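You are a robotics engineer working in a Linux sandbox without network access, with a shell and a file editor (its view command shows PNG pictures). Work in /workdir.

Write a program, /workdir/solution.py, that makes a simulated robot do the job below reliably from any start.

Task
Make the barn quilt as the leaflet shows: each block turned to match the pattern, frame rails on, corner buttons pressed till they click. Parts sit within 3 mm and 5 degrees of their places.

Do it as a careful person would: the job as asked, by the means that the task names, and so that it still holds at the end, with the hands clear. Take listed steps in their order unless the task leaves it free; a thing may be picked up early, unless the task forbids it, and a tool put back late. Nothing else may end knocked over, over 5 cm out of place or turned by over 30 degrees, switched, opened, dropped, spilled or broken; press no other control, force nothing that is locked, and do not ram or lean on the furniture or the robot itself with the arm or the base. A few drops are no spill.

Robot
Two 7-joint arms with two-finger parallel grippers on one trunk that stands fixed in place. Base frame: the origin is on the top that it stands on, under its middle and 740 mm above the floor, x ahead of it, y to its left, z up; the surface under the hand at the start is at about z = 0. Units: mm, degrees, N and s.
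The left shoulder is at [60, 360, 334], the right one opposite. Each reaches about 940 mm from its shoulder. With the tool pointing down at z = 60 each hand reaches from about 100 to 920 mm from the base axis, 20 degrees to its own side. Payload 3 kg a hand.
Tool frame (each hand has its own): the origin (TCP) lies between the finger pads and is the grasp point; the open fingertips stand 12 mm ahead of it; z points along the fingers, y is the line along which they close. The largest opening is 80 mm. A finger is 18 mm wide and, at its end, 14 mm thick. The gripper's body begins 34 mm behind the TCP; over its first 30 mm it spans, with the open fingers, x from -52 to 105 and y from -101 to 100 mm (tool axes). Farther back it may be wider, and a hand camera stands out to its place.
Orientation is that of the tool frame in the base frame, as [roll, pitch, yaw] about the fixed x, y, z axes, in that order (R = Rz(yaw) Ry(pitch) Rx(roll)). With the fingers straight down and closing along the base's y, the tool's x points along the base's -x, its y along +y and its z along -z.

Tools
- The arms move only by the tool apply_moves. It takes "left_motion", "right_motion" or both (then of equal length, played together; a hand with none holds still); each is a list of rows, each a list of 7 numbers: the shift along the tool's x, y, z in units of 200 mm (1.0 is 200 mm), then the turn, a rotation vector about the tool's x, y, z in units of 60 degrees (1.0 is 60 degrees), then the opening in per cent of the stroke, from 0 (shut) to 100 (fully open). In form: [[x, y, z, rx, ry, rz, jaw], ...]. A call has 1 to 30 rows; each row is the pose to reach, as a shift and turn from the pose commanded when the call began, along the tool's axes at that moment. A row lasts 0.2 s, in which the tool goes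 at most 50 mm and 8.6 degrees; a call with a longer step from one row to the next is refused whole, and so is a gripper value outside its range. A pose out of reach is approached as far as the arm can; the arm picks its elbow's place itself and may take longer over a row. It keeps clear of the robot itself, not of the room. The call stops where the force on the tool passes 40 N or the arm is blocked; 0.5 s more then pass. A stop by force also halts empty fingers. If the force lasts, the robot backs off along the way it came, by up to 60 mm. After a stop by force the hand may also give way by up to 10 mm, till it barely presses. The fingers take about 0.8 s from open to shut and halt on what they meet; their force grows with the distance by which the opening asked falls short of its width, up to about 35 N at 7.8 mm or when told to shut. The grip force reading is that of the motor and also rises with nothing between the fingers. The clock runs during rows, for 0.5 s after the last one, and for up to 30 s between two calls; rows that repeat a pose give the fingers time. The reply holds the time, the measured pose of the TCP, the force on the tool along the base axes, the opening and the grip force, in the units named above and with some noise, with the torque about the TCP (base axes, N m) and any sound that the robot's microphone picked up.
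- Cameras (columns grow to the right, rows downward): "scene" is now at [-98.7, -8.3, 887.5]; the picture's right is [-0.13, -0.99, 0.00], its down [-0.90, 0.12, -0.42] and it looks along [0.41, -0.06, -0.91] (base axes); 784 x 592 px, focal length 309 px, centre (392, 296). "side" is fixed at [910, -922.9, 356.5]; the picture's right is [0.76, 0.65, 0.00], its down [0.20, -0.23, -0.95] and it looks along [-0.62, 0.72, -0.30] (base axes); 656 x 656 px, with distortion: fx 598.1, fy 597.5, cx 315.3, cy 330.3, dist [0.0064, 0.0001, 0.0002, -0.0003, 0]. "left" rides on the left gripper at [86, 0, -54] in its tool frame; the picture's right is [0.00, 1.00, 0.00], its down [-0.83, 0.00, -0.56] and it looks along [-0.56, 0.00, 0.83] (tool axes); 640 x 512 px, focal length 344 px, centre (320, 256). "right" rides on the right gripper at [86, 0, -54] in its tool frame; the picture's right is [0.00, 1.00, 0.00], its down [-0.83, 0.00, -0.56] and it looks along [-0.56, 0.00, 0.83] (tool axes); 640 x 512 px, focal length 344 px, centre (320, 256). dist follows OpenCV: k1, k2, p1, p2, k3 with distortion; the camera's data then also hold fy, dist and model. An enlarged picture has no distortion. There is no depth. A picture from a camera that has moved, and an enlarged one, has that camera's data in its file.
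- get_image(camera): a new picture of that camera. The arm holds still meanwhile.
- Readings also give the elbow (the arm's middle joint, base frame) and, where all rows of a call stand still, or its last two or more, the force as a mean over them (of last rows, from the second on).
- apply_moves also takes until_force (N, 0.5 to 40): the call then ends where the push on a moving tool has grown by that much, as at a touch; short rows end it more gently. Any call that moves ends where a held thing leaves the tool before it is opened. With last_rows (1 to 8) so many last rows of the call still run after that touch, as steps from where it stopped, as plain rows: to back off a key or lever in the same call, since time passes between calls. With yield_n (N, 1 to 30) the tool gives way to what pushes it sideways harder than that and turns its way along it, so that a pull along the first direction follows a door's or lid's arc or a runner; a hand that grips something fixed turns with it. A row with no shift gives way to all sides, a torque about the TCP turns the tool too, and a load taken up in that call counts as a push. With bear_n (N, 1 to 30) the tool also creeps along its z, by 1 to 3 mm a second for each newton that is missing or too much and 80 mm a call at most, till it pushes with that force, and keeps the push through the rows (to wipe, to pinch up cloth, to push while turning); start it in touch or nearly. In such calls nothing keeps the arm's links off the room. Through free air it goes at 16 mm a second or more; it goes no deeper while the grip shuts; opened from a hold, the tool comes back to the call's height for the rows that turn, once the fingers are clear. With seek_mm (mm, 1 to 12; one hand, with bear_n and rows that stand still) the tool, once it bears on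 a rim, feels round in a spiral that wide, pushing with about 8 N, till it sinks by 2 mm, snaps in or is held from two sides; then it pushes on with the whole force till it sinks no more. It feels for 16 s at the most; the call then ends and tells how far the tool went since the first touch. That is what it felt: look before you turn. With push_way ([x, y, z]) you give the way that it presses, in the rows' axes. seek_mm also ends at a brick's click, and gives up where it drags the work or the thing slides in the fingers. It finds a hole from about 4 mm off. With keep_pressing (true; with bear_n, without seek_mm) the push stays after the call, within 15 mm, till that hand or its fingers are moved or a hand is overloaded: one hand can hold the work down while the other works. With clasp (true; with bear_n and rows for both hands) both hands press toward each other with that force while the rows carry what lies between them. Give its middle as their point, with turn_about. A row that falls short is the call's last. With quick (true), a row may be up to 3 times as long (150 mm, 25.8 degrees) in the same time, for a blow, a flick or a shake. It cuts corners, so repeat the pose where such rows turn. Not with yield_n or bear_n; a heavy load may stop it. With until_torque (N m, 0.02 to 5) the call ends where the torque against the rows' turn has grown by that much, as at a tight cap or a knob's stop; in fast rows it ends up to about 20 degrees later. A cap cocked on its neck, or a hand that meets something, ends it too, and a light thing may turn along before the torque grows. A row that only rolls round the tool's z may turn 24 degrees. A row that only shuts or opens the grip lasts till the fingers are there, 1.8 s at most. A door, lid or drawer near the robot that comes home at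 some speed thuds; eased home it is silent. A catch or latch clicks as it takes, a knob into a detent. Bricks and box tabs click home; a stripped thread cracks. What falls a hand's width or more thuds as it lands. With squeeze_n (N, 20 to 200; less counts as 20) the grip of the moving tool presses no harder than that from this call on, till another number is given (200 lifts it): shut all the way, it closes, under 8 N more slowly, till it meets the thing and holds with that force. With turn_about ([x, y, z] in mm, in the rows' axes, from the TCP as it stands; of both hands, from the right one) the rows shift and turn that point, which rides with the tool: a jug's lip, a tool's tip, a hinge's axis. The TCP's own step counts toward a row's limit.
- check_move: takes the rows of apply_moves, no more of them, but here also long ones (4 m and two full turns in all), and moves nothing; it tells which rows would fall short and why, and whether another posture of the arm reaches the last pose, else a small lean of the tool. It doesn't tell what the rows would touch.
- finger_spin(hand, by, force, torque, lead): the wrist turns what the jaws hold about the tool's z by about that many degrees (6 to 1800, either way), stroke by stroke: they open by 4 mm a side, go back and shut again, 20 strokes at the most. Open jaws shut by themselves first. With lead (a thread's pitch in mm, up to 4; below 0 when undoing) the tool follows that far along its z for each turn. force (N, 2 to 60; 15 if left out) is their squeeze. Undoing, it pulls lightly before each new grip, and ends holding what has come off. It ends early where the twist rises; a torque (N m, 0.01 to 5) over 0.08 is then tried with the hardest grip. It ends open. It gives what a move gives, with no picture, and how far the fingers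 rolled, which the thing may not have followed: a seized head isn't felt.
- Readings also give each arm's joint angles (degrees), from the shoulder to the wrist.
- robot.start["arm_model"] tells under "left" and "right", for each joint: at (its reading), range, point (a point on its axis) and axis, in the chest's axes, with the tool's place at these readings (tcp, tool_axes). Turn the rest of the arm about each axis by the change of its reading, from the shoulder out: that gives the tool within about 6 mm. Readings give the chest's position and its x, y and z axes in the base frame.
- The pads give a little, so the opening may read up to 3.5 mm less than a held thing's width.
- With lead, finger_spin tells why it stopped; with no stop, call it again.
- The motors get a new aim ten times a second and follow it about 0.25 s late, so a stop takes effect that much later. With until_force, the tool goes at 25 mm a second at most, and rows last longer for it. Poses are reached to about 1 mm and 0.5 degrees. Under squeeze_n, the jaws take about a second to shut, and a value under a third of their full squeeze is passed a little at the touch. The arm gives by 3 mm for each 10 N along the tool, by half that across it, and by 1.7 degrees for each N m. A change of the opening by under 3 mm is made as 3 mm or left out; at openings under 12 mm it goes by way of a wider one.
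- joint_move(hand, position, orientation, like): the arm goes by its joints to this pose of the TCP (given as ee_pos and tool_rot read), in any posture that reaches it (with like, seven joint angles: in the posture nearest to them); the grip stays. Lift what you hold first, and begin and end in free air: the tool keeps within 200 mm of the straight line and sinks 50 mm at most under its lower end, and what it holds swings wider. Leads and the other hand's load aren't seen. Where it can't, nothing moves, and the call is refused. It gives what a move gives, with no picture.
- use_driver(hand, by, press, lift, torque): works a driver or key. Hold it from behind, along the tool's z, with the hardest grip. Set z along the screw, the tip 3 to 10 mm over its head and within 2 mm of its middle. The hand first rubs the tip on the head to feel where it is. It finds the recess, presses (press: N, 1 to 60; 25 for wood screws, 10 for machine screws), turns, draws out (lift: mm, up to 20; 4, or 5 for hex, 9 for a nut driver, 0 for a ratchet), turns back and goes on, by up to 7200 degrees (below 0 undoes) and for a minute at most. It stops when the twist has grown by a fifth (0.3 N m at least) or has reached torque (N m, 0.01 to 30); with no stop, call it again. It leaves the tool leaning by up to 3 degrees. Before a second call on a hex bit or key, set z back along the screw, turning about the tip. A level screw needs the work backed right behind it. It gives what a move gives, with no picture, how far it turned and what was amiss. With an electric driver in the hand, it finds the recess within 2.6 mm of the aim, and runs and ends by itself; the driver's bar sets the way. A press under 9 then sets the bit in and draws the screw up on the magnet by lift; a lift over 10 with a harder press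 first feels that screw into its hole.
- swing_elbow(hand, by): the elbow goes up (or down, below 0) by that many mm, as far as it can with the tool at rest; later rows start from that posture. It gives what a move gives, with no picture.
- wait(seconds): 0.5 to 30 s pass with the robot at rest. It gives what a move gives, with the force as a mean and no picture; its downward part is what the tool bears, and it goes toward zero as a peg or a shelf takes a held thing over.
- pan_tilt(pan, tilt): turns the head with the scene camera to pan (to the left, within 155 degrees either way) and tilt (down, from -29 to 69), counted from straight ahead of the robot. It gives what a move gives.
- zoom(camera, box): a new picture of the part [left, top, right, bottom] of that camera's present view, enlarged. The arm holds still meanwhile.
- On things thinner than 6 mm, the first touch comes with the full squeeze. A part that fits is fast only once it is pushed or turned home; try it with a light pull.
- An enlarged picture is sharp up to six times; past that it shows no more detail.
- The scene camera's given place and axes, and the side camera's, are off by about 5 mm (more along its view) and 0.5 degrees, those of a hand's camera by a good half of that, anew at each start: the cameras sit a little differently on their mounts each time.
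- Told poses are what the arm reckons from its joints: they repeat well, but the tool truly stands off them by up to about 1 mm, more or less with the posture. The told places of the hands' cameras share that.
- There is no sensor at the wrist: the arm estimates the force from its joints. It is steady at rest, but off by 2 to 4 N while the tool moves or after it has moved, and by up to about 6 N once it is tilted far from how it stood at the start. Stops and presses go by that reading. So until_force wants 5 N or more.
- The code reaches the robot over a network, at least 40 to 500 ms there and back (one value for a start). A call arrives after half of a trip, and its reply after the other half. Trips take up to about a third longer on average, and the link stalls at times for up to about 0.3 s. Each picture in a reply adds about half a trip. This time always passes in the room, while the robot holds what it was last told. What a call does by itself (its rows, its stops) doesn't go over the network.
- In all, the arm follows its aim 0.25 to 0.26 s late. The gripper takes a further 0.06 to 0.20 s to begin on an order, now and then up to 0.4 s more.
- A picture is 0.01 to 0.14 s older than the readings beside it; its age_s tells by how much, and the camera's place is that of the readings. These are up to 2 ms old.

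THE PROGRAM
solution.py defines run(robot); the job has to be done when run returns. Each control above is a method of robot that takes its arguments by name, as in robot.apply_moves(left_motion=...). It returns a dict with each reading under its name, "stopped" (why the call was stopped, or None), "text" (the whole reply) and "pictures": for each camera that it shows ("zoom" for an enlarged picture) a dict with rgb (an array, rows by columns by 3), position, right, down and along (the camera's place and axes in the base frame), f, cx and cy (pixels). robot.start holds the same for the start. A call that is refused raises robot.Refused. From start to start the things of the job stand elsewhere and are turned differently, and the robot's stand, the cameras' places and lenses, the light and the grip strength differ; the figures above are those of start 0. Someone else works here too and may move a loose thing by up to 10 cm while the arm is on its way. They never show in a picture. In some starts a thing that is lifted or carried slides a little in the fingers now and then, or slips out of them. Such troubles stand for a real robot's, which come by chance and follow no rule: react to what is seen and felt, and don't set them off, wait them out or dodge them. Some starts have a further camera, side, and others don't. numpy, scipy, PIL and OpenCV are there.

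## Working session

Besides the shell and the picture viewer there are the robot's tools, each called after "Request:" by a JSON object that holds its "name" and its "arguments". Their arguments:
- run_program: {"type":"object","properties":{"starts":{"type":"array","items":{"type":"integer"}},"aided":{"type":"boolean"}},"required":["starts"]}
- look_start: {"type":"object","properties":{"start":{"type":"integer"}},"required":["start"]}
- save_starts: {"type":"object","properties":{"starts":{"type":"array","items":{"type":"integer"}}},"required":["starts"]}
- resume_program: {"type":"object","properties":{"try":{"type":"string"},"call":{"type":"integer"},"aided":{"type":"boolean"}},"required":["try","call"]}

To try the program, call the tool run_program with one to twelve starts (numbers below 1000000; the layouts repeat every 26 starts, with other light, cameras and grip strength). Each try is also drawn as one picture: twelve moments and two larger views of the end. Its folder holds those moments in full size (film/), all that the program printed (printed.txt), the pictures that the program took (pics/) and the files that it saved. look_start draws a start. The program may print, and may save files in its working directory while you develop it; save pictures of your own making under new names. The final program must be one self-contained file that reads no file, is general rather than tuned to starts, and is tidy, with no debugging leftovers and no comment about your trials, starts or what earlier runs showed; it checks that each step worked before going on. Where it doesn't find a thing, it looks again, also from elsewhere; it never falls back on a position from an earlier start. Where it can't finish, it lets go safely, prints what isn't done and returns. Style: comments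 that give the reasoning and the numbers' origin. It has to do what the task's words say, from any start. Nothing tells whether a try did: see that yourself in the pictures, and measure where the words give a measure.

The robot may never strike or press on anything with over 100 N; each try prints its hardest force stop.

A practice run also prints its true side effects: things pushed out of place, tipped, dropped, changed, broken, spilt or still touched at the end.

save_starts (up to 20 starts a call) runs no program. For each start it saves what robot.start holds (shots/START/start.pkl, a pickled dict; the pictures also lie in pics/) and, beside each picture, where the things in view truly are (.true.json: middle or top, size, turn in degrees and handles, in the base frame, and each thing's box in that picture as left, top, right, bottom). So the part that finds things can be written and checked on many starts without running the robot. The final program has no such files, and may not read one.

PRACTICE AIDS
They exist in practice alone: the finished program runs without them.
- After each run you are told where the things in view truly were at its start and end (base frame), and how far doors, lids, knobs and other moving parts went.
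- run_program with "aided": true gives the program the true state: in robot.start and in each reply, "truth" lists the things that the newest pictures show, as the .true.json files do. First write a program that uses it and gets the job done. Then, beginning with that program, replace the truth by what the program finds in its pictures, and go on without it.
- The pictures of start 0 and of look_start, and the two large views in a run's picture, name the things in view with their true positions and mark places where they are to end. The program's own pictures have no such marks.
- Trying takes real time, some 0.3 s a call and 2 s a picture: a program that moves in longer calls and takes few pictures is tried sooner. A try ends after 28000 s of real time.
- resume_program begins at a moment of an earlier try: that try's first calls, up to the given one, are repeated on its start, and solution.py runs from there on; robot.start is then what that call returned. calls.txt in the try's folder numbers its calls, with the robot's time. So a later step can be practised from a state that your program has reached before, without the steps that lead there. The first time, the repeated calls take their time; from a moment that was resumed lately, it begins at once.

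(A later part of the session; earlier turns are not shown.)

View /workdir/dev/a.png

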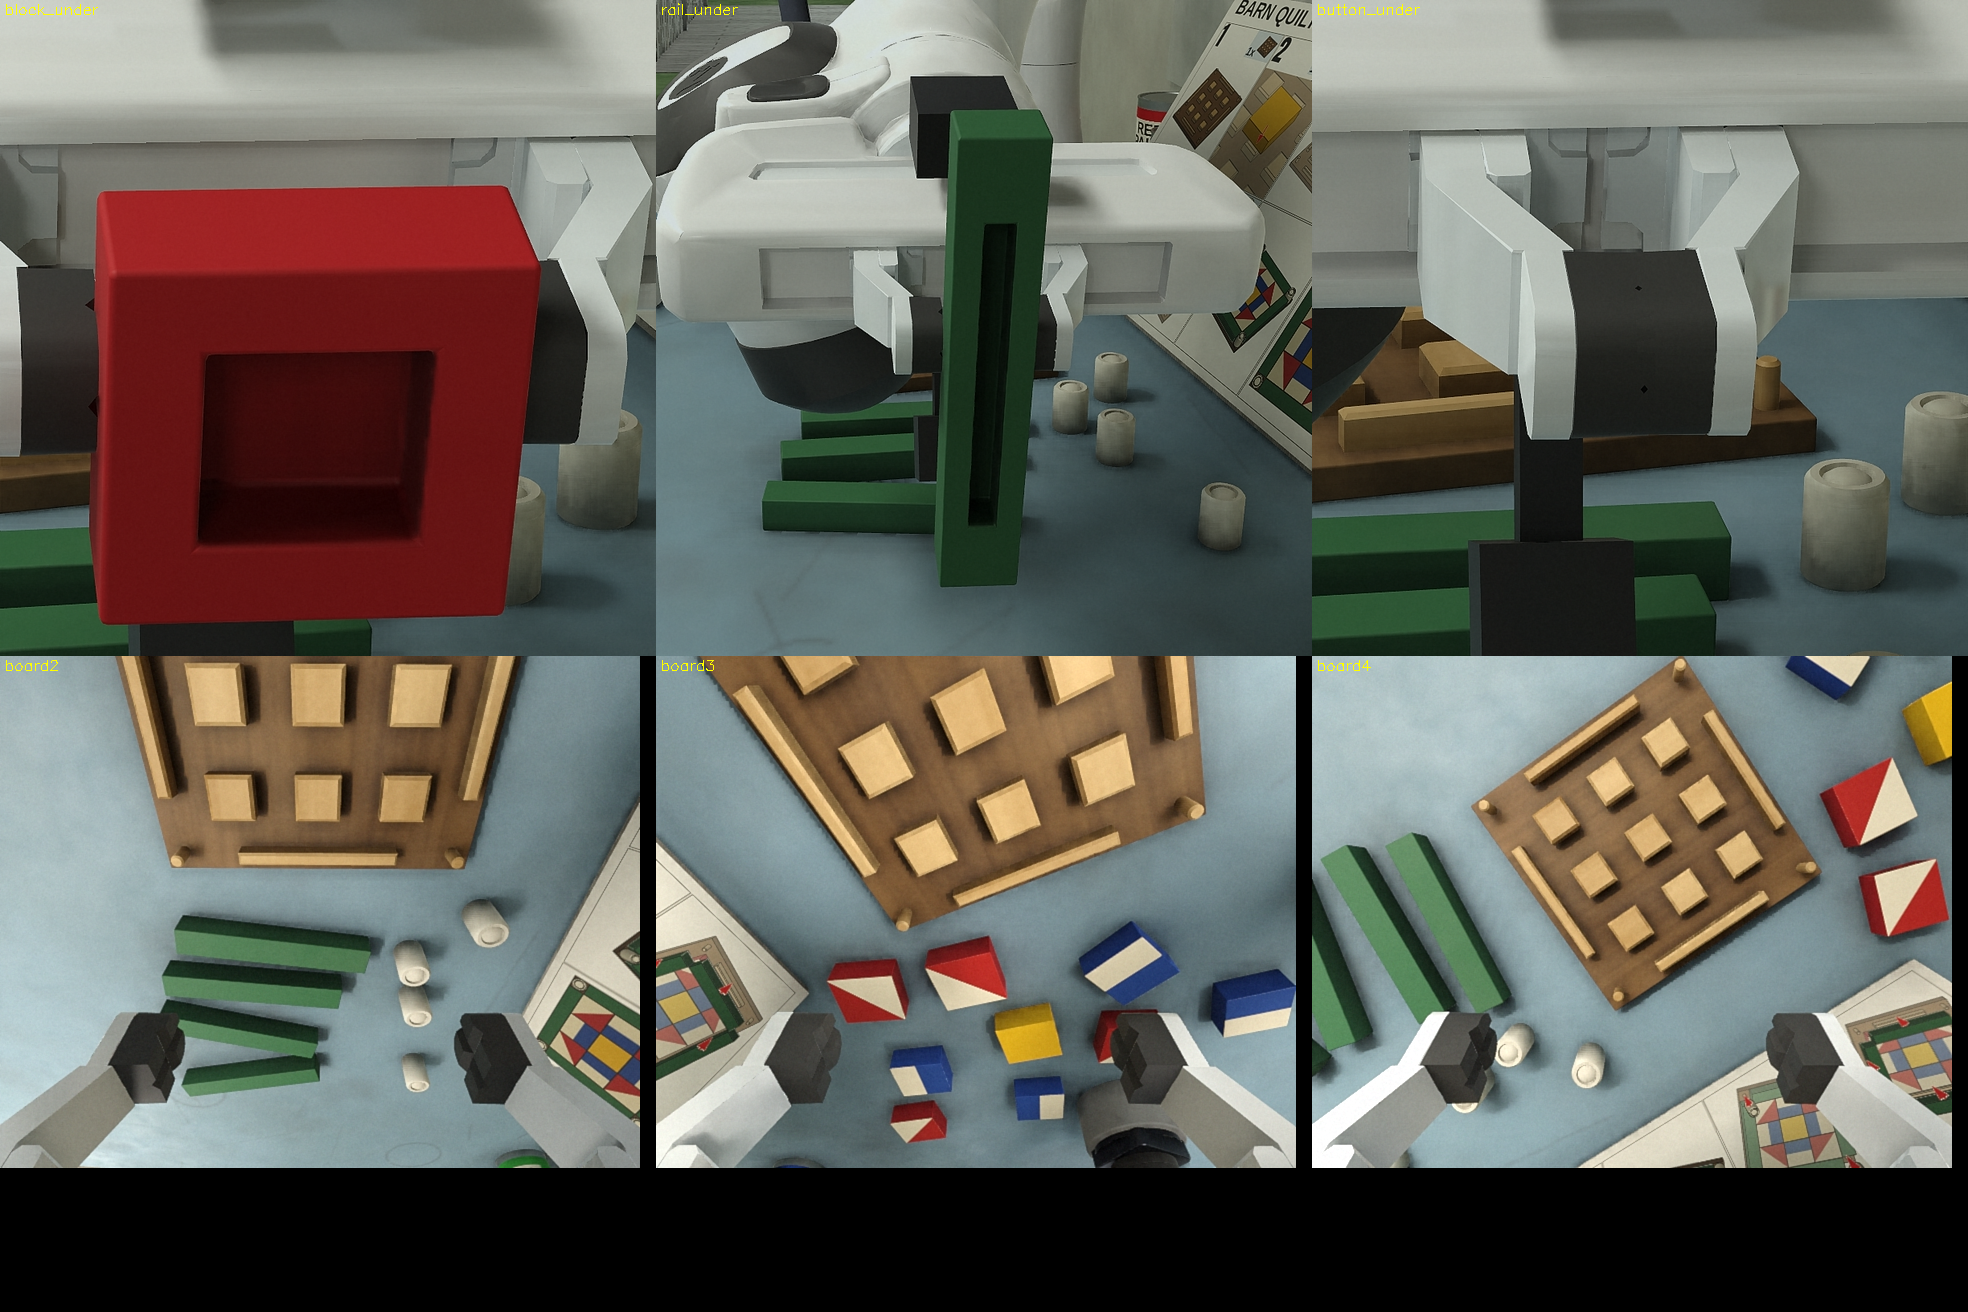

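```bash
cd /workdir; cat > src/a_base.py <<'E'
"""Assemble the barn quilt on its backing board, in the order of the leaflet.

The head camera gives a rough map of the table.  Each part is then measured with a hand camera,
taken by a grasp that a model of the arms finds reachable both where the part lies and at its
place, measured again in the fingers against the board, set down, pressed home and checked.
Lengths are in mm, angles in degrees, forces in N; poses are 4 x 4 matrices in the base frame.
"""
import itertools

import cv2
import numpy as np
from scipy import ndimage
from scipy.spatial.transform import Rotation


# ---------------------------------------------------------------------------------- geometry

def pose(position=(0, 0, 0), rotation=None):
    T = np.eye(4)
    T[:3, 3] = position
    if rotation is not None:
        T[:3, :3] = rotation
    return T


def shift(x=0.0, y=0.0, z=0.0):
    return pose((x, y, z))


def turn(axis, degrees):
    """A turn about axis 0, 1 or 2 (x, y, z); an array of angles gives a stack of poses."""
    angle = np.radians(degrees)
    i, j = (axis + 1) % 3, (axis + 2) % 3
    T = np.zeros(np.shape(angle) + (4, 4))
    T[..., axis, axis] = T[..., 3, 3] = 1
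    T[..., i, i] = T[..., j, j] = np.cos(angle)
    T[..., j, i] = np.sin(angle)
    T[..., i, j] = -np.sin(angle)
    return T


def flat(x, y, yaw, z=0.0):
    """The pose of something that lies level."""
    return shift(x, y, z) @ turn(2, yaw)


def nudge(step):
    """The pose of a small step: three shifts, then a rotation vector in radians."""
    return pose(step[:3], Rotation.from_rotvec(step[3:]).as_matrix())


def step_of(T):
    return np.r_[T[:3, 3], Rotation.from_matrix(T[:3, :3]).as_rotvec()]


def inverse(T):
    return np.linalg.inv(T)


def apply(T, points):
    """Points (n x 3) carried by one pose or by a stack of them."""
    return points @ np.swapaxes(T[..., :3, :3], -1, -2) + T[..., None, :3, 3]


def yaw_of(T):
    return np.degrees(np.arctan2(T[..., 1, 0], T[..., 0, 0]))


def lean_of(T):
    return np.degrees(np.arccos(np.clip(T[2, 2], -1, 1)))


def wrap(angle, period=360.0):
    return (angle + period / 2) % period - period / 2


def gap(A, B):
    """How far apart two poses are over the table."""
    return float(np.hypot(*(A[:2, 3] - B[:2, 3])))


def lattice(*axes):
    return np.array(list(itertools.product(*axes)), float)


def box_corners(half_x, half_y, *heights):
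    return lattice((-half_x, half_x), (-half_y, half_y), heights)


def circle(radius, *heights, sides=20):
    angle = np.linspace(0, 2 * np.pi, sides, endpoint=False)
    return np.vstack([np.c_[radius * np.cos(angle), radius * np.sin(angle), np.full(sides, z)]
                      for z in heights])
E
cat > dev/vis0.py <<'E'
exec(open('/workdir/src/a_base.py').read())
TABLE,WHITE,WOOD,YELLOW,RED,BLUE,GREEN,UNSEEN=range(8)
HUES=np.array([(0,0,.07),(.19,-.11,.08),(.44,-.45,.11),(.42,-1.5,.22),(1.45,-.12,.25),(-.26,.58,.14),(-.31,-.42,.12)])
def bits(*c): return sum(1<<k for k in c)
class View:
    def __init__(s,p,C=np.eye(4)):
        s.told=pose(p['position'],np.c_[p['right'],p['down'],p['along']]);s.told[:3,:3]=Rotation.from_matrix(s.told[:3,:3]).as_matrix();s.T=s.told@C;s.f=p['f'];s.c=np.array([p['cx'],p['cy']])
        s.rgb=cv2.GaussianBlur(p['rgb'].astype(np.float32),(0,0),.8)
        L=np.log(s.rgb+6);a=L[...,0]-L[...,1];b=L[...,2]-L[...,1]
        m=(b>-0.03)&(b<0.2)&(a<-0.07)&(a>-0.35);t=np.array([np.median(a[m]),np.median(b[m])])
        d=np.stack([((a-t[0]-h[0])**2+(b-t[1]-h[1])**2)/h[2]**2 for h in HUES])
        s.label=d.argmin(0).astype(np.uint8)
    def project(s,P):
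        c=(P-s.T[:3,3])@s.T[:3,:3];return s.c+s.f*c[...,:2]/np.maximum(c[...,2:],1),c[...,2]
    def sample(s,uv,off=0):
        uv=(uv-OFF).astype(np.float32)
        return cv2.remap(s.label,uv[...,0],uv[...,1],cv2.INTER_NEAREST,borderValue=UNSEEN),cv2.remap(s.rgb,uv[...,0],uv[...,1],cv2.INTER_LINEAR)
OFF=.5
def outline(v,T,verts,spacing=7):
    P=apply(T,verts);uv,z=v.project(P)
    if z.min()<10: return np.zeros((0,3)),np.zeros((0,2)),np.zeros((0,3))
    h=cv2.convexHull(uv.astype(np.float32),returnPoints=False)[:,0];o=[];ns=[];ij=[]
    for i,j in zip(h,np.roll(h,-1)):
        d=uv[j]-uv[i];l=np.hypot(*d);n=int(min(l/spacing,60)+.5)
        if n<1: continue
        t=(np.arange(n)+.5)/n
        if l>25: t=(4+t*(l-8))/l
        o.append(verts[i]+t[:,None]*(verts[j]-verts[i]));ns.append(np.tile([d[1]/l,-d[0]/l],(n,1)));ij.append(np.c_[np.full(n,i),np.full(n,j),t])
    if not o: return np.zeros((0,3)),np.zeros((0,2)),np.zeros((0,3))
    return np.vstack(o),np.vstack(ns),np.vstack(ij)
def measure(v,uv,n,inside,outside,reach):
    s=np.arange(-reach-5,reach+6);lab,rgb=v.sample(uv[:,None]+s[None,:,None]*n[:,None])
    I=(inside[:,None]>>lab)&1;O=(outside[:,None]>>lab)&1
    W=len(s)-10;sl=lambda A,k:A[:,5+k:5+k+W]
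    agree=sum(sl(I,-k)+sl(O,k) for k in(2,3,4))
    cin=sl(rgb,-2)+sl(rgb,-3)+sl(rgb,-1);co=sl(rgb,2)+sl(rgb,3)+sl(rgb,1)
    st=np.log((cin+18)/(co+18));same=(inside&outside)>0
    strength=np.where(same[:,None],st.mean(2)-.1,np.abs(st).max(2))*(agree>=6)
    k=strength.argmax(1);r=np.arange(len(k));ok=strength[r,k]>.1
    d=(cin-co)[r,k];d/=np.linalg.norm(d,axis=1,keepdims=True)+1e-6
    prof=(rgb*d[:,None]).sum(2);g=prof[:,:-2]-prof[:,2:]   # g[i] at s[i+1]
    idx=k[:,None]+4+np.arange(-2,3);k2=k+4+g[r[:,None],idx].argmax(1)-2
    a,b,c=g[r,k2-1],g[r,k2],g[r,k2+1]
    fr=np.clip(.5*(a-c)/np.minimum(a-2*b+c,-1e-3),-1,1)
    return s[k2+1]+fr,ok
E
cat > dev/dims.py <<'E'
import pickle,sys
exec(open('/workdir/dev/vis0.py').read())
from scipy.optimize import least_squares
names=['board0','board1','board2','board3','board4','boardz0','boardz1']
V=[View(pickle.load(open(f'runs/005_start0/{n}.pkl','rb'))['pic']) for n in names]
D0=dict(th=12,st=12.5,sh=8,ch=2,rw=4,rl=52,rh=8,ro=87.5,pr=4,po=87.5,ph=16,pitch=50,rch=1.5)
def bodies(D):
    th=D['th'];B=[(box_corners(100,100,0,th),bits(WOOD),bits(TABLE))]
    for x,y in lattice((-1,0,1),(-1,0,1))*D['pitch']:
        B.append((np.r_[box_corners(D['st'],D['st'],th+D['sh']-D['ch']),box_corners(D['st']-D['ch'],D['st']-D['ch'],th+D['sh'])]+[x,y,0],bits(WOOD),bits(WOOD)))
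    for a in range(4):
        B.append((apply(turn(2,90*a),np.r_[box_corners(D['rw'],D['rl'],th+D['rh']-D['rch']),box_corners(D['rw']-D['rch'],D['rl']-D['rch'],th+D['rh'])]+[D['ro'],0,0]),bits(WOOD),bits(WOOD)))
        B.append((apply(turn(2,90*a),np.r_[circle(D['pr'],th+D['ph']-5,th+D['ph']-1,sides=10),circle(D['pr']-1,th+D['ph'],sides=10)]+[D['po'],D['po'],0]),bits(WOOD),bits(WOOD,TABLE)))
    return B
keys=list(D0);Ts=[flat(338,-248,-35) for v in V]
D=dict(D0)
for it,reach in enumerate([25,14,8,5,3,3,3]):
    obs=[]
    for vi,v in enumerate(V):
        for bi,(verts,i,o) in enumerate(bodies(D)):
            if it<1 and bi>0: continue
            p,n,ij=outline(v,Ts[vi],verts,4)
            if not len(p): continue
            uv,z=v.project(apply(Ts[vi],p));s,ok=measure(v,uv,n,np.full(len(p),i),np.full(len(p),o),reach*(2 if vi>4 else 1))
            if bi==0: ok&=(p[:,2]>1)|(it<2)|(p[:,2]<.1)
            obs.append((vi,bi,ij[ok],n[ok],(uv+s[:,None]*n)[ok]))
    def res(x):
        DD=dict(zip(keys,x[:len(keys)])) if it>2 else D;B=bodies(DD);r=[]
        TT=[T@nudge(x[len(keys)+6*k:][:6]) for k,T in enumerate(Ts)]
        for vi,bi,ij,n,m in obs:
            vs=B[bi][0];p=vs[ij[:,0].astype(int)]*(1-ij[:,2:])+vs[ij[:,1].astype(int)]*ij[:,2:]
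            r.append(((m-V[vi].project(apply(TT[vi],p))[0])*n).sum(1)*(.5 if vi>4 else 1))
        r.append((x[:len(keys)]-[D0[k] for k in keys])*.1);r.append((x[len(keys):].reshape(-1,6)*([.3,.3,.3,300,300,100] if it<2 else .1)).ravel())
        return np.concatenate(r)
    x=least_squares(res,np.r_[[D[k] for k in keys],np.zeros(6*len(V))],loss='cauchy' if it else 'soft_l1',f_scale=max(.4,reach/8),max_nfev=15,x_scale='jac').x
    r=res(x);D=dict(zip(keys,x[:len(keys)])) if it>2 else D;Ts=[T@nudge(x[len(keys)+6*k:][:6]) for k,T in enumerate(Ts)]
    print(it,len(r),np.median(abs(r)).round(2),{k:round(float(v),2) for k,v in D.items()})
for T in Ts: print(T[:3,3].round(2),Rotation.from_matrix(T[:3,:3]).as_euler('xyz',degrees=True).round(2))
ims=[]
for vi in (1,3,5,6):
    v=V[vi];im=cv2.resize(v.rgb[:,:,::-1].astype(np.uint8),None,fx=1.5,fy=1.5)
    for verts,i,o in bodies(D):
        p,n,ij=outline(v,Ts[vi],verts,3)
        for u in v.project(apply(Ts[vi],p))[0]: cv2.circle(im,tuple(np.int32((u*1.5-.5)*16)),8,(255,0,0),-1,shift=4)
    ims.append(im)
cv2.imwrite('dev/a.png',np.vstack([np.hstack(ims[:2]),np.hstack(ims[2:])]))
E
time python dev/dims.py
```

```text
0 924 0.1 {'th': 12.0, 'st': 12.5, 'sh': 8.0, 'ch': 2.0, 'rw': 4.0, 'rl': 52.0, 'rh': 8.0, 'ro': 87.5, 'pr': 4.0, 'po': 87.5, 'ph': 16.0, 'pitch': 50.0, 'rch': 1.5}
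1 5056 1.11 {'th': 12.0, 'st': 12.5, 'sh': 8.0, 'ch': 2.0, 'rw': 4.0, 'rl': 52.0, 'rh': 8.0, 'ro': 87.5, 'pr': 4.0, 'po': 87.5, 'ph': 16.0, 'pitch': 50.0, 'rch': 1.5}
2 5114 0.75 {'th': 12.0, 'st': 12.5, 'sh': 8.0, 'ch': 2.0, 'rw': 4.0, 'rl': 52.0, 'rh': 8.0, 'ro': 87.5, 'pr': 4.0, 'po': 87.5, 'ph': 16.0, 'pitch': 50.0, 'rch': 1.5}
3 5060 0.47 {'th': 11.96, 'st': 12.78, 'sh': 8.16, 'ch': 1.84, 'rw': 4.01, 'rl': 49.61, 'rh': 8.06, 'ro': 87.54, 'pr': 3.77, 'po': 87.43, 'ph': 15.82, 'pitch': 49.93, 'rch': 1.44}
4 4850 0.09 {'th': 7.9, 'st': 13.1, 'sh': 10.12, 'ch': -0.13, 'rw': 4.05, 'rl': 50.16, 'rh': 10.0, 'ro': 87.7, 'pr': 3.46, 'po': 87.35, 'ph': 19.56, 'pitch': 50.04, 'rch': -0.51}
5 5267 0.1 {'th': 7.79, 'st': 13.05, 'sh': 10.27, 'ch': -0.07, 'rw': 3.81, 'rl': 49.97, 'rh': 10.5, 'ro': 87.83, 'pr': 3.28, 'po': 87.36, 'ph': 19.42, 'pitch': 50.09, 'rch': -0.25}
6 5243 0.08 {'th': 8.08, 'st': 13.79, 'sh': 10.74, 'ch': 0.71, 'rw': 5.19, 'rl': 51.23, 'rh': 10.91, 'ro': 87.62, 'pr': 3.62, 'po': 87.25, 'ph': 20.22, 'pitch': 49.96, 'rch': 1.15}
[ 334.64 -247.91    5.46] [ 3.000e-02  2.000e-02 -3.539e+01]
[ 336.22 -250.47    5.96] [-1.300e-01 -1.000e-02 -3.542e+01]
[ 335.36 -246.3     5.31] [ -0.04   0.11 -35.45]
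[ 339.12 -251.42    5.46] [ -0.09  -0.09 -35.46]
[ 336.33 -248.62    6.18] [ -0.05   0.09 -35.4 ]
[ 334.59 -247.94    5.78] [ 2.00e-02  1.50e-01 -3.54e+01]
[ 334.48 -248.07    6.07] [-2.800e-01  3.000e-02 -3.543e+01]
real	0m19.301s
user	0m26.904s
sys	0m0.283s
```

View /workdir/dev/a.png

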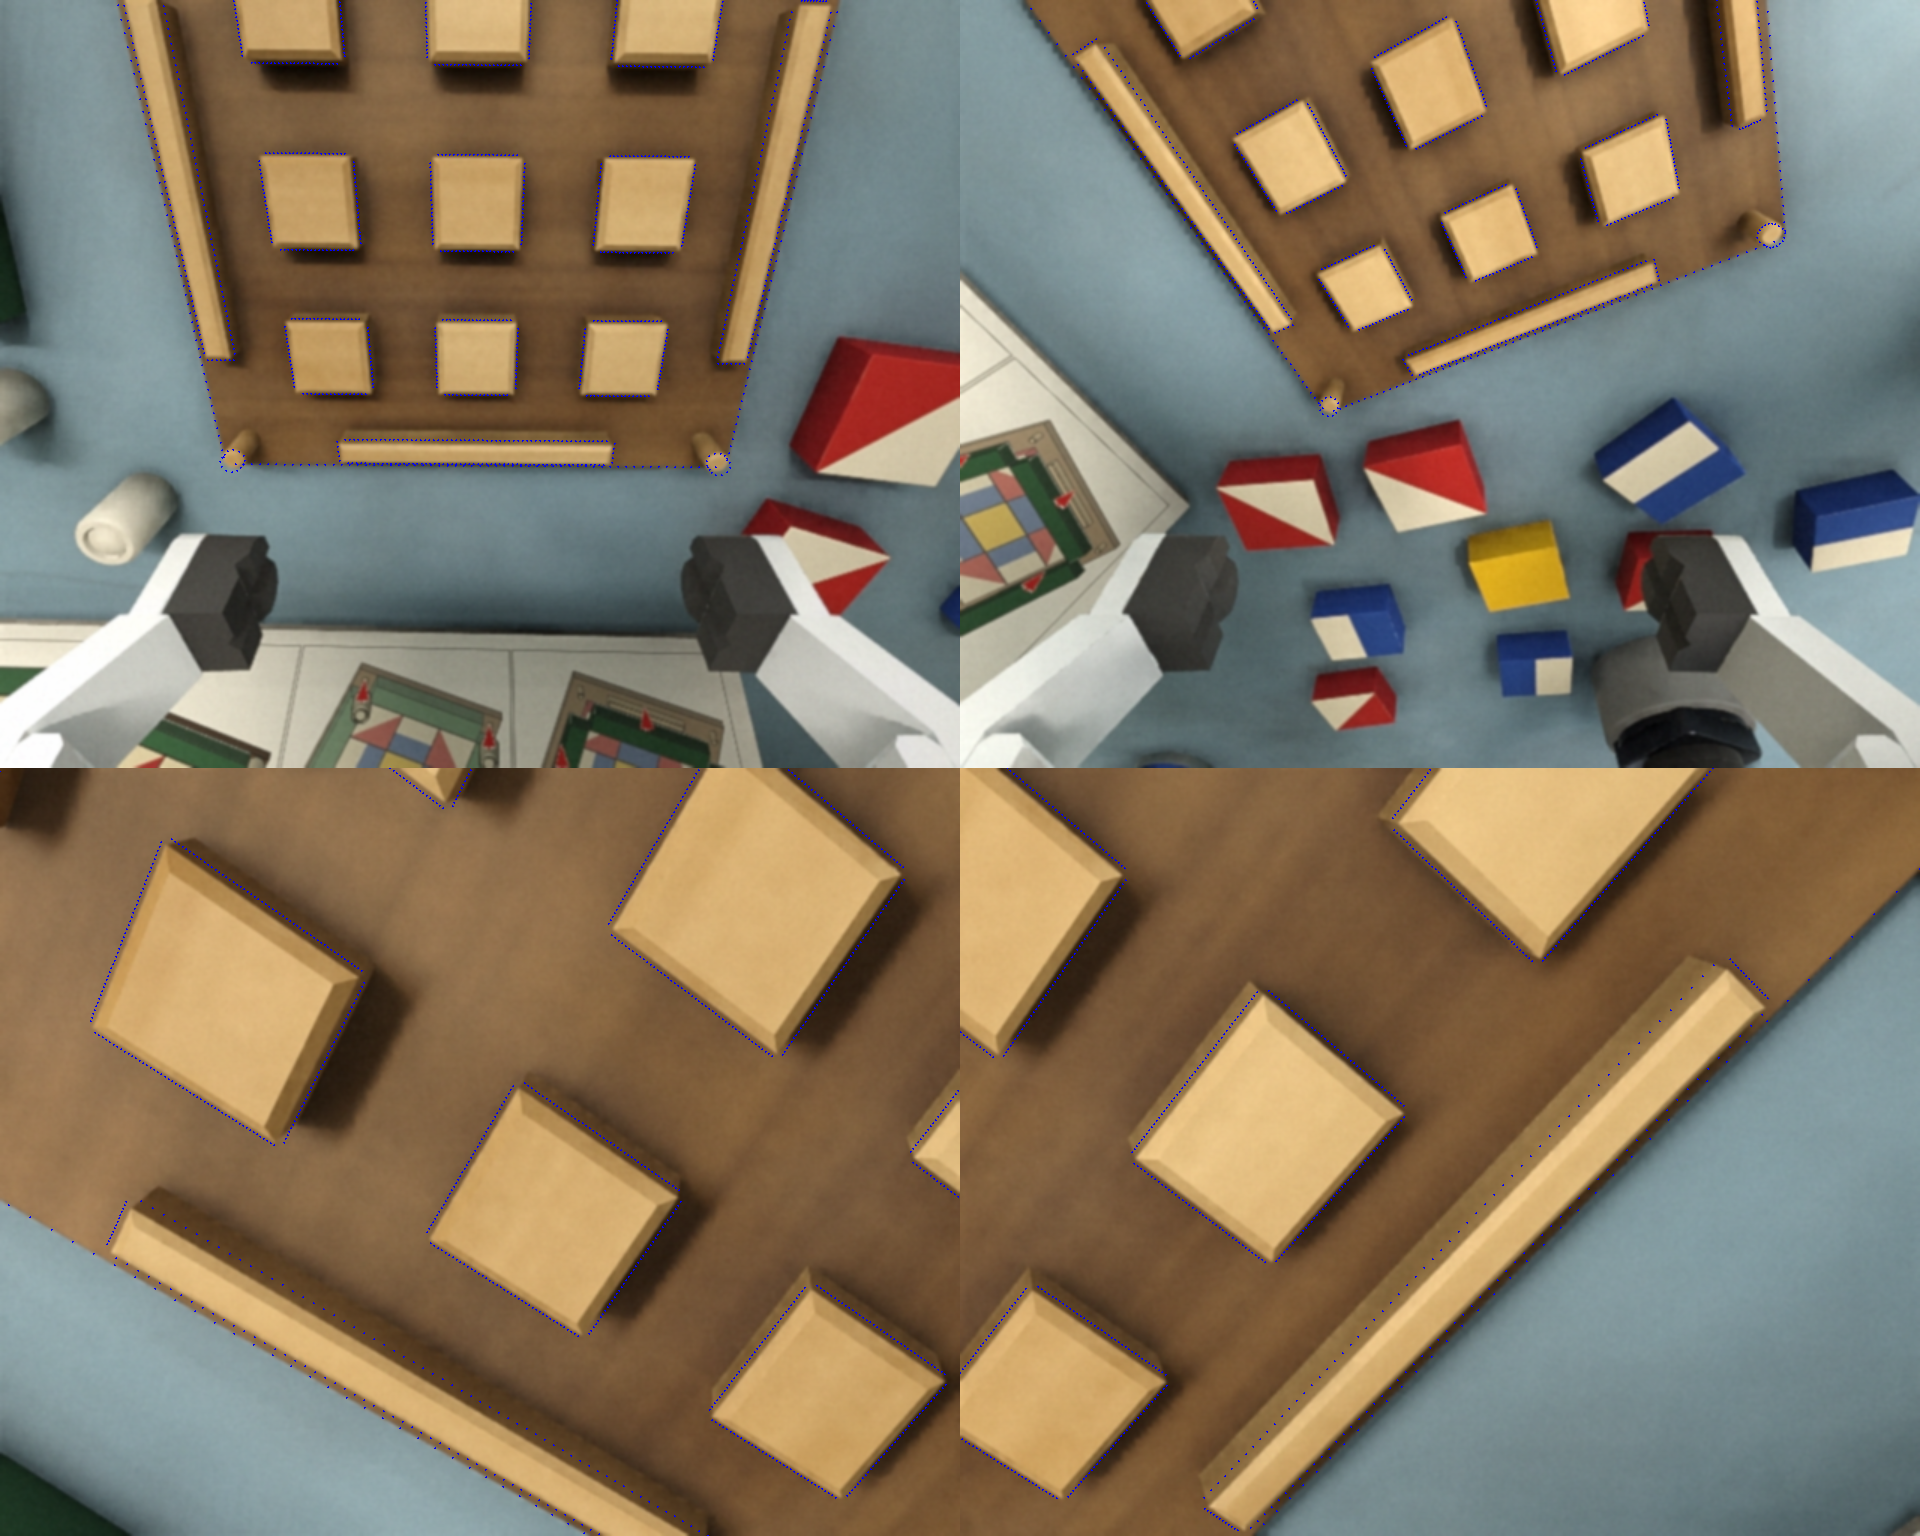

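```bash
cd /workdir; cat > dev/tab.py <<'E'
import pickle,sys
exec(open('/workdir/dev/vis0.py').read())
ims=[]
for i in range(30):
    s=pickle.load(open(f'shots/{i}/start.pkl','rb'));v=View(s['pictures']['scene'])
    xs=np.arange(1200,-700,-5.);ys=np.arange(1000,-1100,-5.);G=np.stack(np.meshgrid(xs,ys,[0.],indexing='ij'),-1)[:,:,0]
    uv,z=v.project(G);lab,rgb=v.sample(uv)
    m=cv2.morphologyEx((lab==TABLE).astype(np.uint8),cv2.MORPH_OPEN,np.ones((7,7)))
    n,cc,st,_=cv2.connectedComponentsWithStats(m);keep=np.isin(cc,[k for k in range(1,n) if st[k,4]>400])
    (cx,cy),(w,h),a=cv2.minAreaRect(G[keep][:,:2].astype(np.float32))
    if w>h: w,h,a=h,w,a-90
    a=wrap(a,180);nrm=np.array([np.cos(np.radians(a)),np.sin(np.radians(a))])
    print(i,np.round([cx,cy,w,h,a]),'wall',round(np.dot([cx,cy],nrm)+w/2),'leftbase-wall',round(np.dot([cx-60,cy-360],nrm)+w/2))
    im=rgb[:,:,::-1].astype(np.uint8).copy();im[keep]=im[keep]//2+[127,0,0]
    P=apply(flat(cx,cy,a),box_corners(w/2,h/2,0))[[0,1,3,2]];cv2.polylines(im,[np.int32(np.c_[(1000-P[:,1])/5,(1200-P[:,0])/5])],True,(0,0,255))
    ims.append(im)
cv2.imwrite('dev/a.png',np.vstack([np.hstack(ims[k:k+4]) for k in range(0,12,4)]))
E
python dev/tab.py
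```

```text
0 [ 366. -199.  873. 1414.   45.] wall 555 leftbase-wall 258
1 [ 386. -194.  852. 1414.   45.] wall 562 leftbase-wall 265
2 [ 333. -168. 1183. 1349.   18.] wall 855 leftbase-wall 687
3 [ 320.  -93.  860. 1385.    0.] wall 750 leftbase-wall 690
4 [ 339.  -88.  849. 1395.    0.] wall 763 leftbase-wall 700
5 [ 385. -195.  846. 1407.   45.] wall 559 leftbase-wall 263
6 [ 3.410e+02 -2.110e+02  8.520e+02  1.409e+03 -1.000e+00] wall 769 leftbase-wall 712
7 [ 288. -115.  919. 1401.   -0.] wall 749 leftbase-wall 691
8 [ 371. -189.  845. 1393.   45.] wall 552 leftbase-wall 255
9 [ 354. -172.  843. 1473.   44.] wall 556 leftbase-wall 262
10 [ 322. -198.  825. 1365.    0.] wall 735 leftbase-wall 675
11 [ 299. -228. 1116. 1353.   16.] wall 784 leftbase-wall 630
12 [ 385. -195.  847. 1407.   45.] wall 560 leftbase-wall 264
13 [ 394. -191.  859. 1428.   45.] wall 573 leftbase-wall 276
14 [ 352. -172.  844. 1444.   45.] wall 548 leftbase-wall 251
15 [ 261. -215.  998. 1341.    8.] wall 727 leftbase-wall 617
16 [ 379. -191.  850. 1407.   45.] wall 559 leftbase-wall 263
17 [ 340. -100.  850. 1400.    0.] wall 765 leftbase-wall 705
18 [ 325. -100.  828. 1370.   -0.] wall 739 leftbase-wall 682
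19 [ 359. -171.  852. 1435.   45.] wall 559 leftbase-wall 262
20 [ 352. -170.  845. 1411.   45.] wall 552 leftbase-wall 255
21 [ 225. -248.  950. 1395.    0.] wall 700 leftbase-wall 640
22 [ 324. -257.  839. 1383.   -0.] wall 746 leftbase-wall 688
23 [ 360. -179.  855. 1463.   44.] wall 560 leftbase-wall 265
24 [ 325. -213.  840. 1395.    0.] wall 745 leftbase-wall 685
25 [ 375. -183.  852. 1404.   45.] wall 562 leftbase-wall 265
26 [ 389. -194.  854. 1423.   45.] wall 567 leftbase-wall 271
27 [ 365. -165.  854. 1455.   45.] wall 570 leftbase-wall 274
28 [ 310. -208.  830. 1375.    0.] wall 725 leftbase-wall 665
29 [ 2.090e+02 -8.200e+01  1.131e+03  1.414e+03 -1.000e+00] wall 776 leftbase-wall 720
```

View /workdir/dev/a.png

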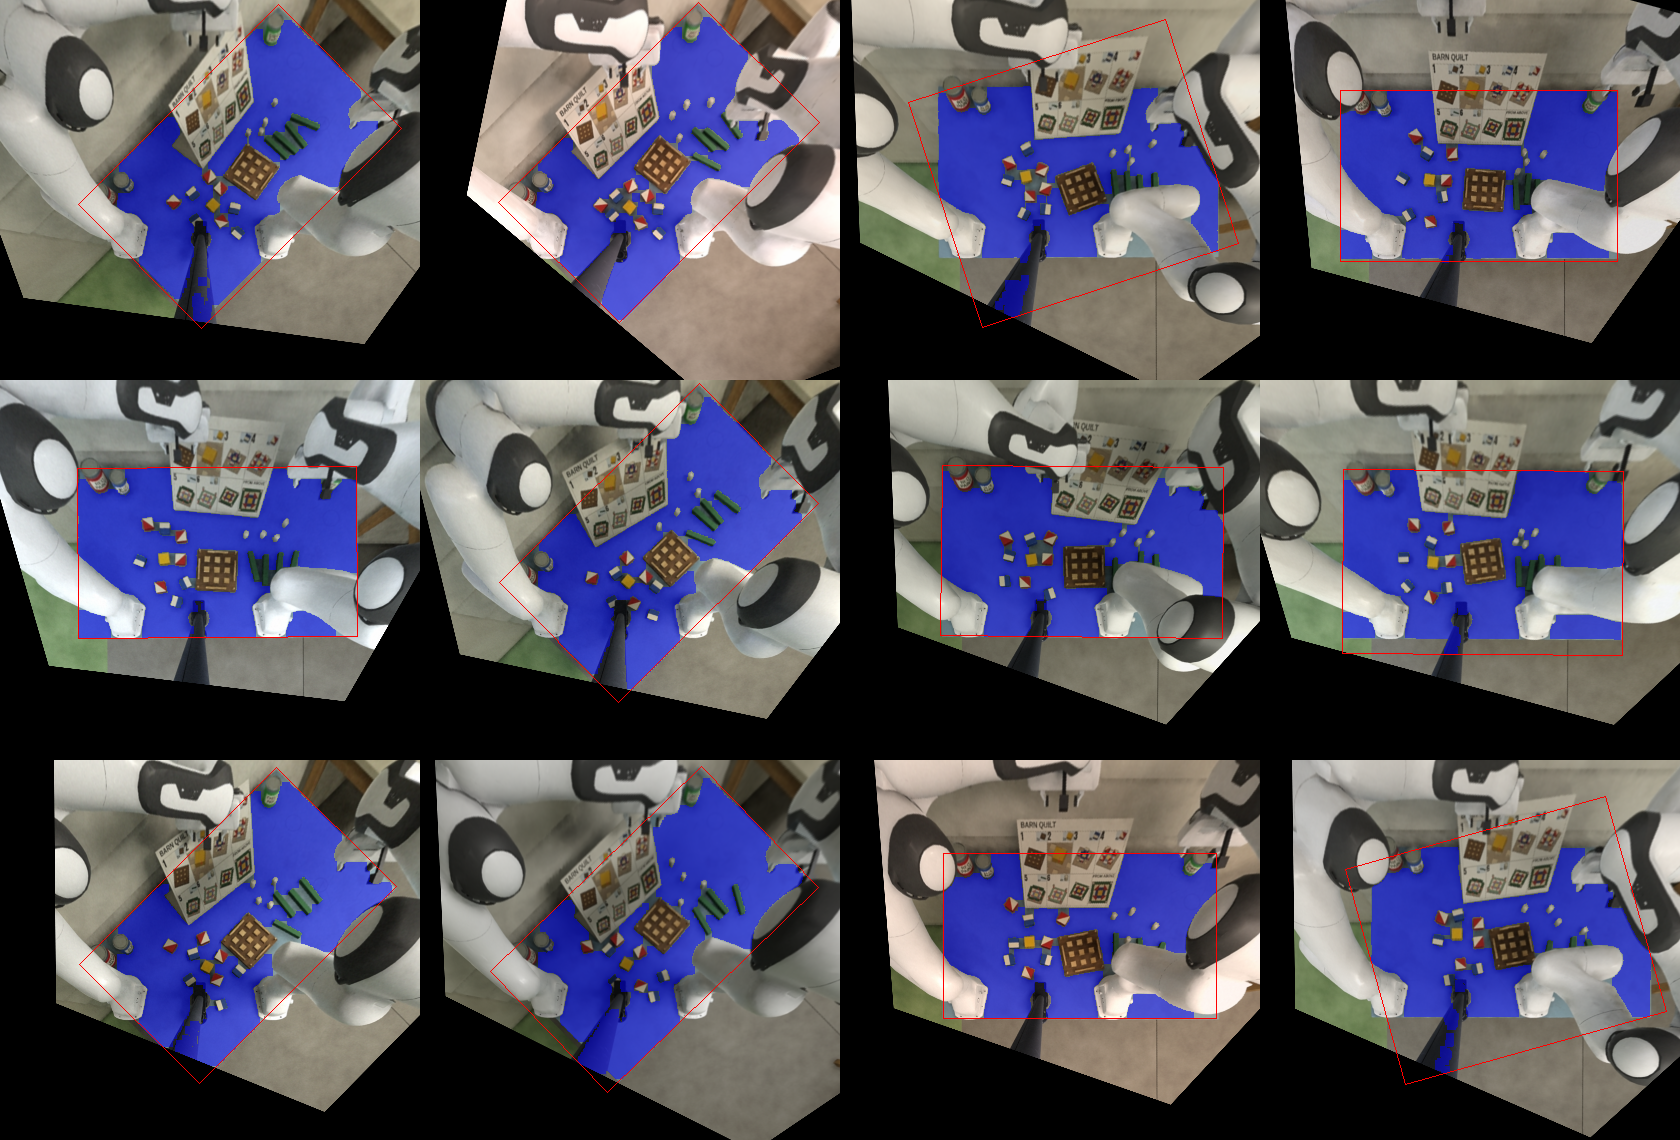

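```bash
cd /workdir; python - <<'E'
import cv2,numpy as np
a=cv2.imread('runs/008_start0/full.png')[90:300,260:430];b=cv2.imread('runs/008_start4/full.png')[70:280,220:450];c=cv2.imread('shots/0/pics/000_side.png')
a=cv2.resize(a,None,fx=3,fy=3,interpolation=cv2.INTER_CUBIC);b=cv2.resize(b,None,fx=3,fy=3,interpolation=cv2.INTER_CUBIC)
cv2.imwrite('dev/a.png',np.hstack([a,b,c[:630]]))
E
```

```text
(no output)
```

View /workdir/dev/a.png

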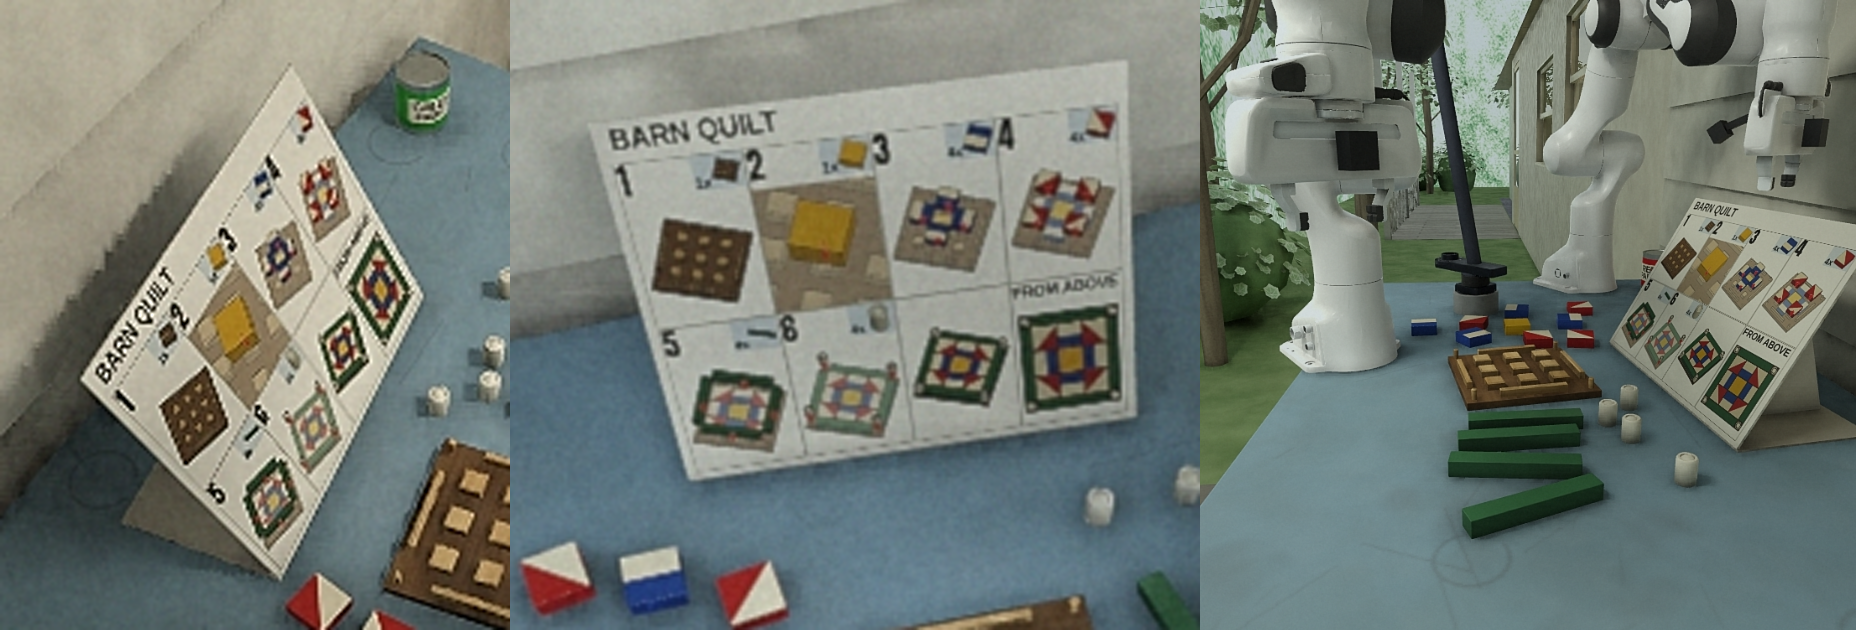

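```bash
cd /workdir; cat > dev/leaf.py <<'E'
import pickle
exec(open('/workdir/dev/vis0.py').read())
from scipy.optimize import least_squares
v0=View(pickle.load(open('runs/008_start0/full.pkl','rb'))['pic']);v4=View(pickle.load(open('runs/008_start4/full.pkl','rb'))['pic']);vs=View(pickle.load(open('shots/0/start.pkl','rb'))['pictures']['side'])
m0=np.array([(80,380),(291,64),(424,297),(279,578),(121,522)])/3+[260,90];m4=np.array([(77,124),(617,60),(627,415),(180,480)])/3+[220,70];ms=np.array([(467,199),(537,447),(410,352)])
def res(x):
    W,D,H,B=x[:4];P=np.array([(D,W/2,H),(D,-W/2,H),(0,-W/2,4),(0,W/2,4),(B,W/2,2)])
    return np.r_[(v0.project(apply(flat(*x[4:7]),P))[0]-m0).ravel(),(v4.project(apply(flat(*x[7:10]),P[:4]))[0]-m4).ravel(),.3*(vs.project(apply(flat(*x[4:7]),P[[0,2,3]]))[0]-ms).ravel()]
r=least_squares(res,[420,190,230,190,500,-100,50,500,-100,0]);print(r.x.round(1),res(r.x).round(1),np.hypot(r.x[1],r.x[2]-4),np.degrees(np.arctan2(r.x[2]-4,r.x[1])))
E
python dev/leaf.py
```

```text
[ 419.8  141.9  270.8  193.6  521.2 -135.3   53.8  535.1  -79.3   -5.1] [ 2.2  0.8  0.7 -0.2 -1.2  0.2  0.8  1.5 -0.5  1.3 -0.2  0.3  0.2 -0.2
 -0.4  0.2  0.3 -0.3  7.3 -1.9  0.2  0.4 -0.3 -3.3] 302.16884735856456 61.99696258450827
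```

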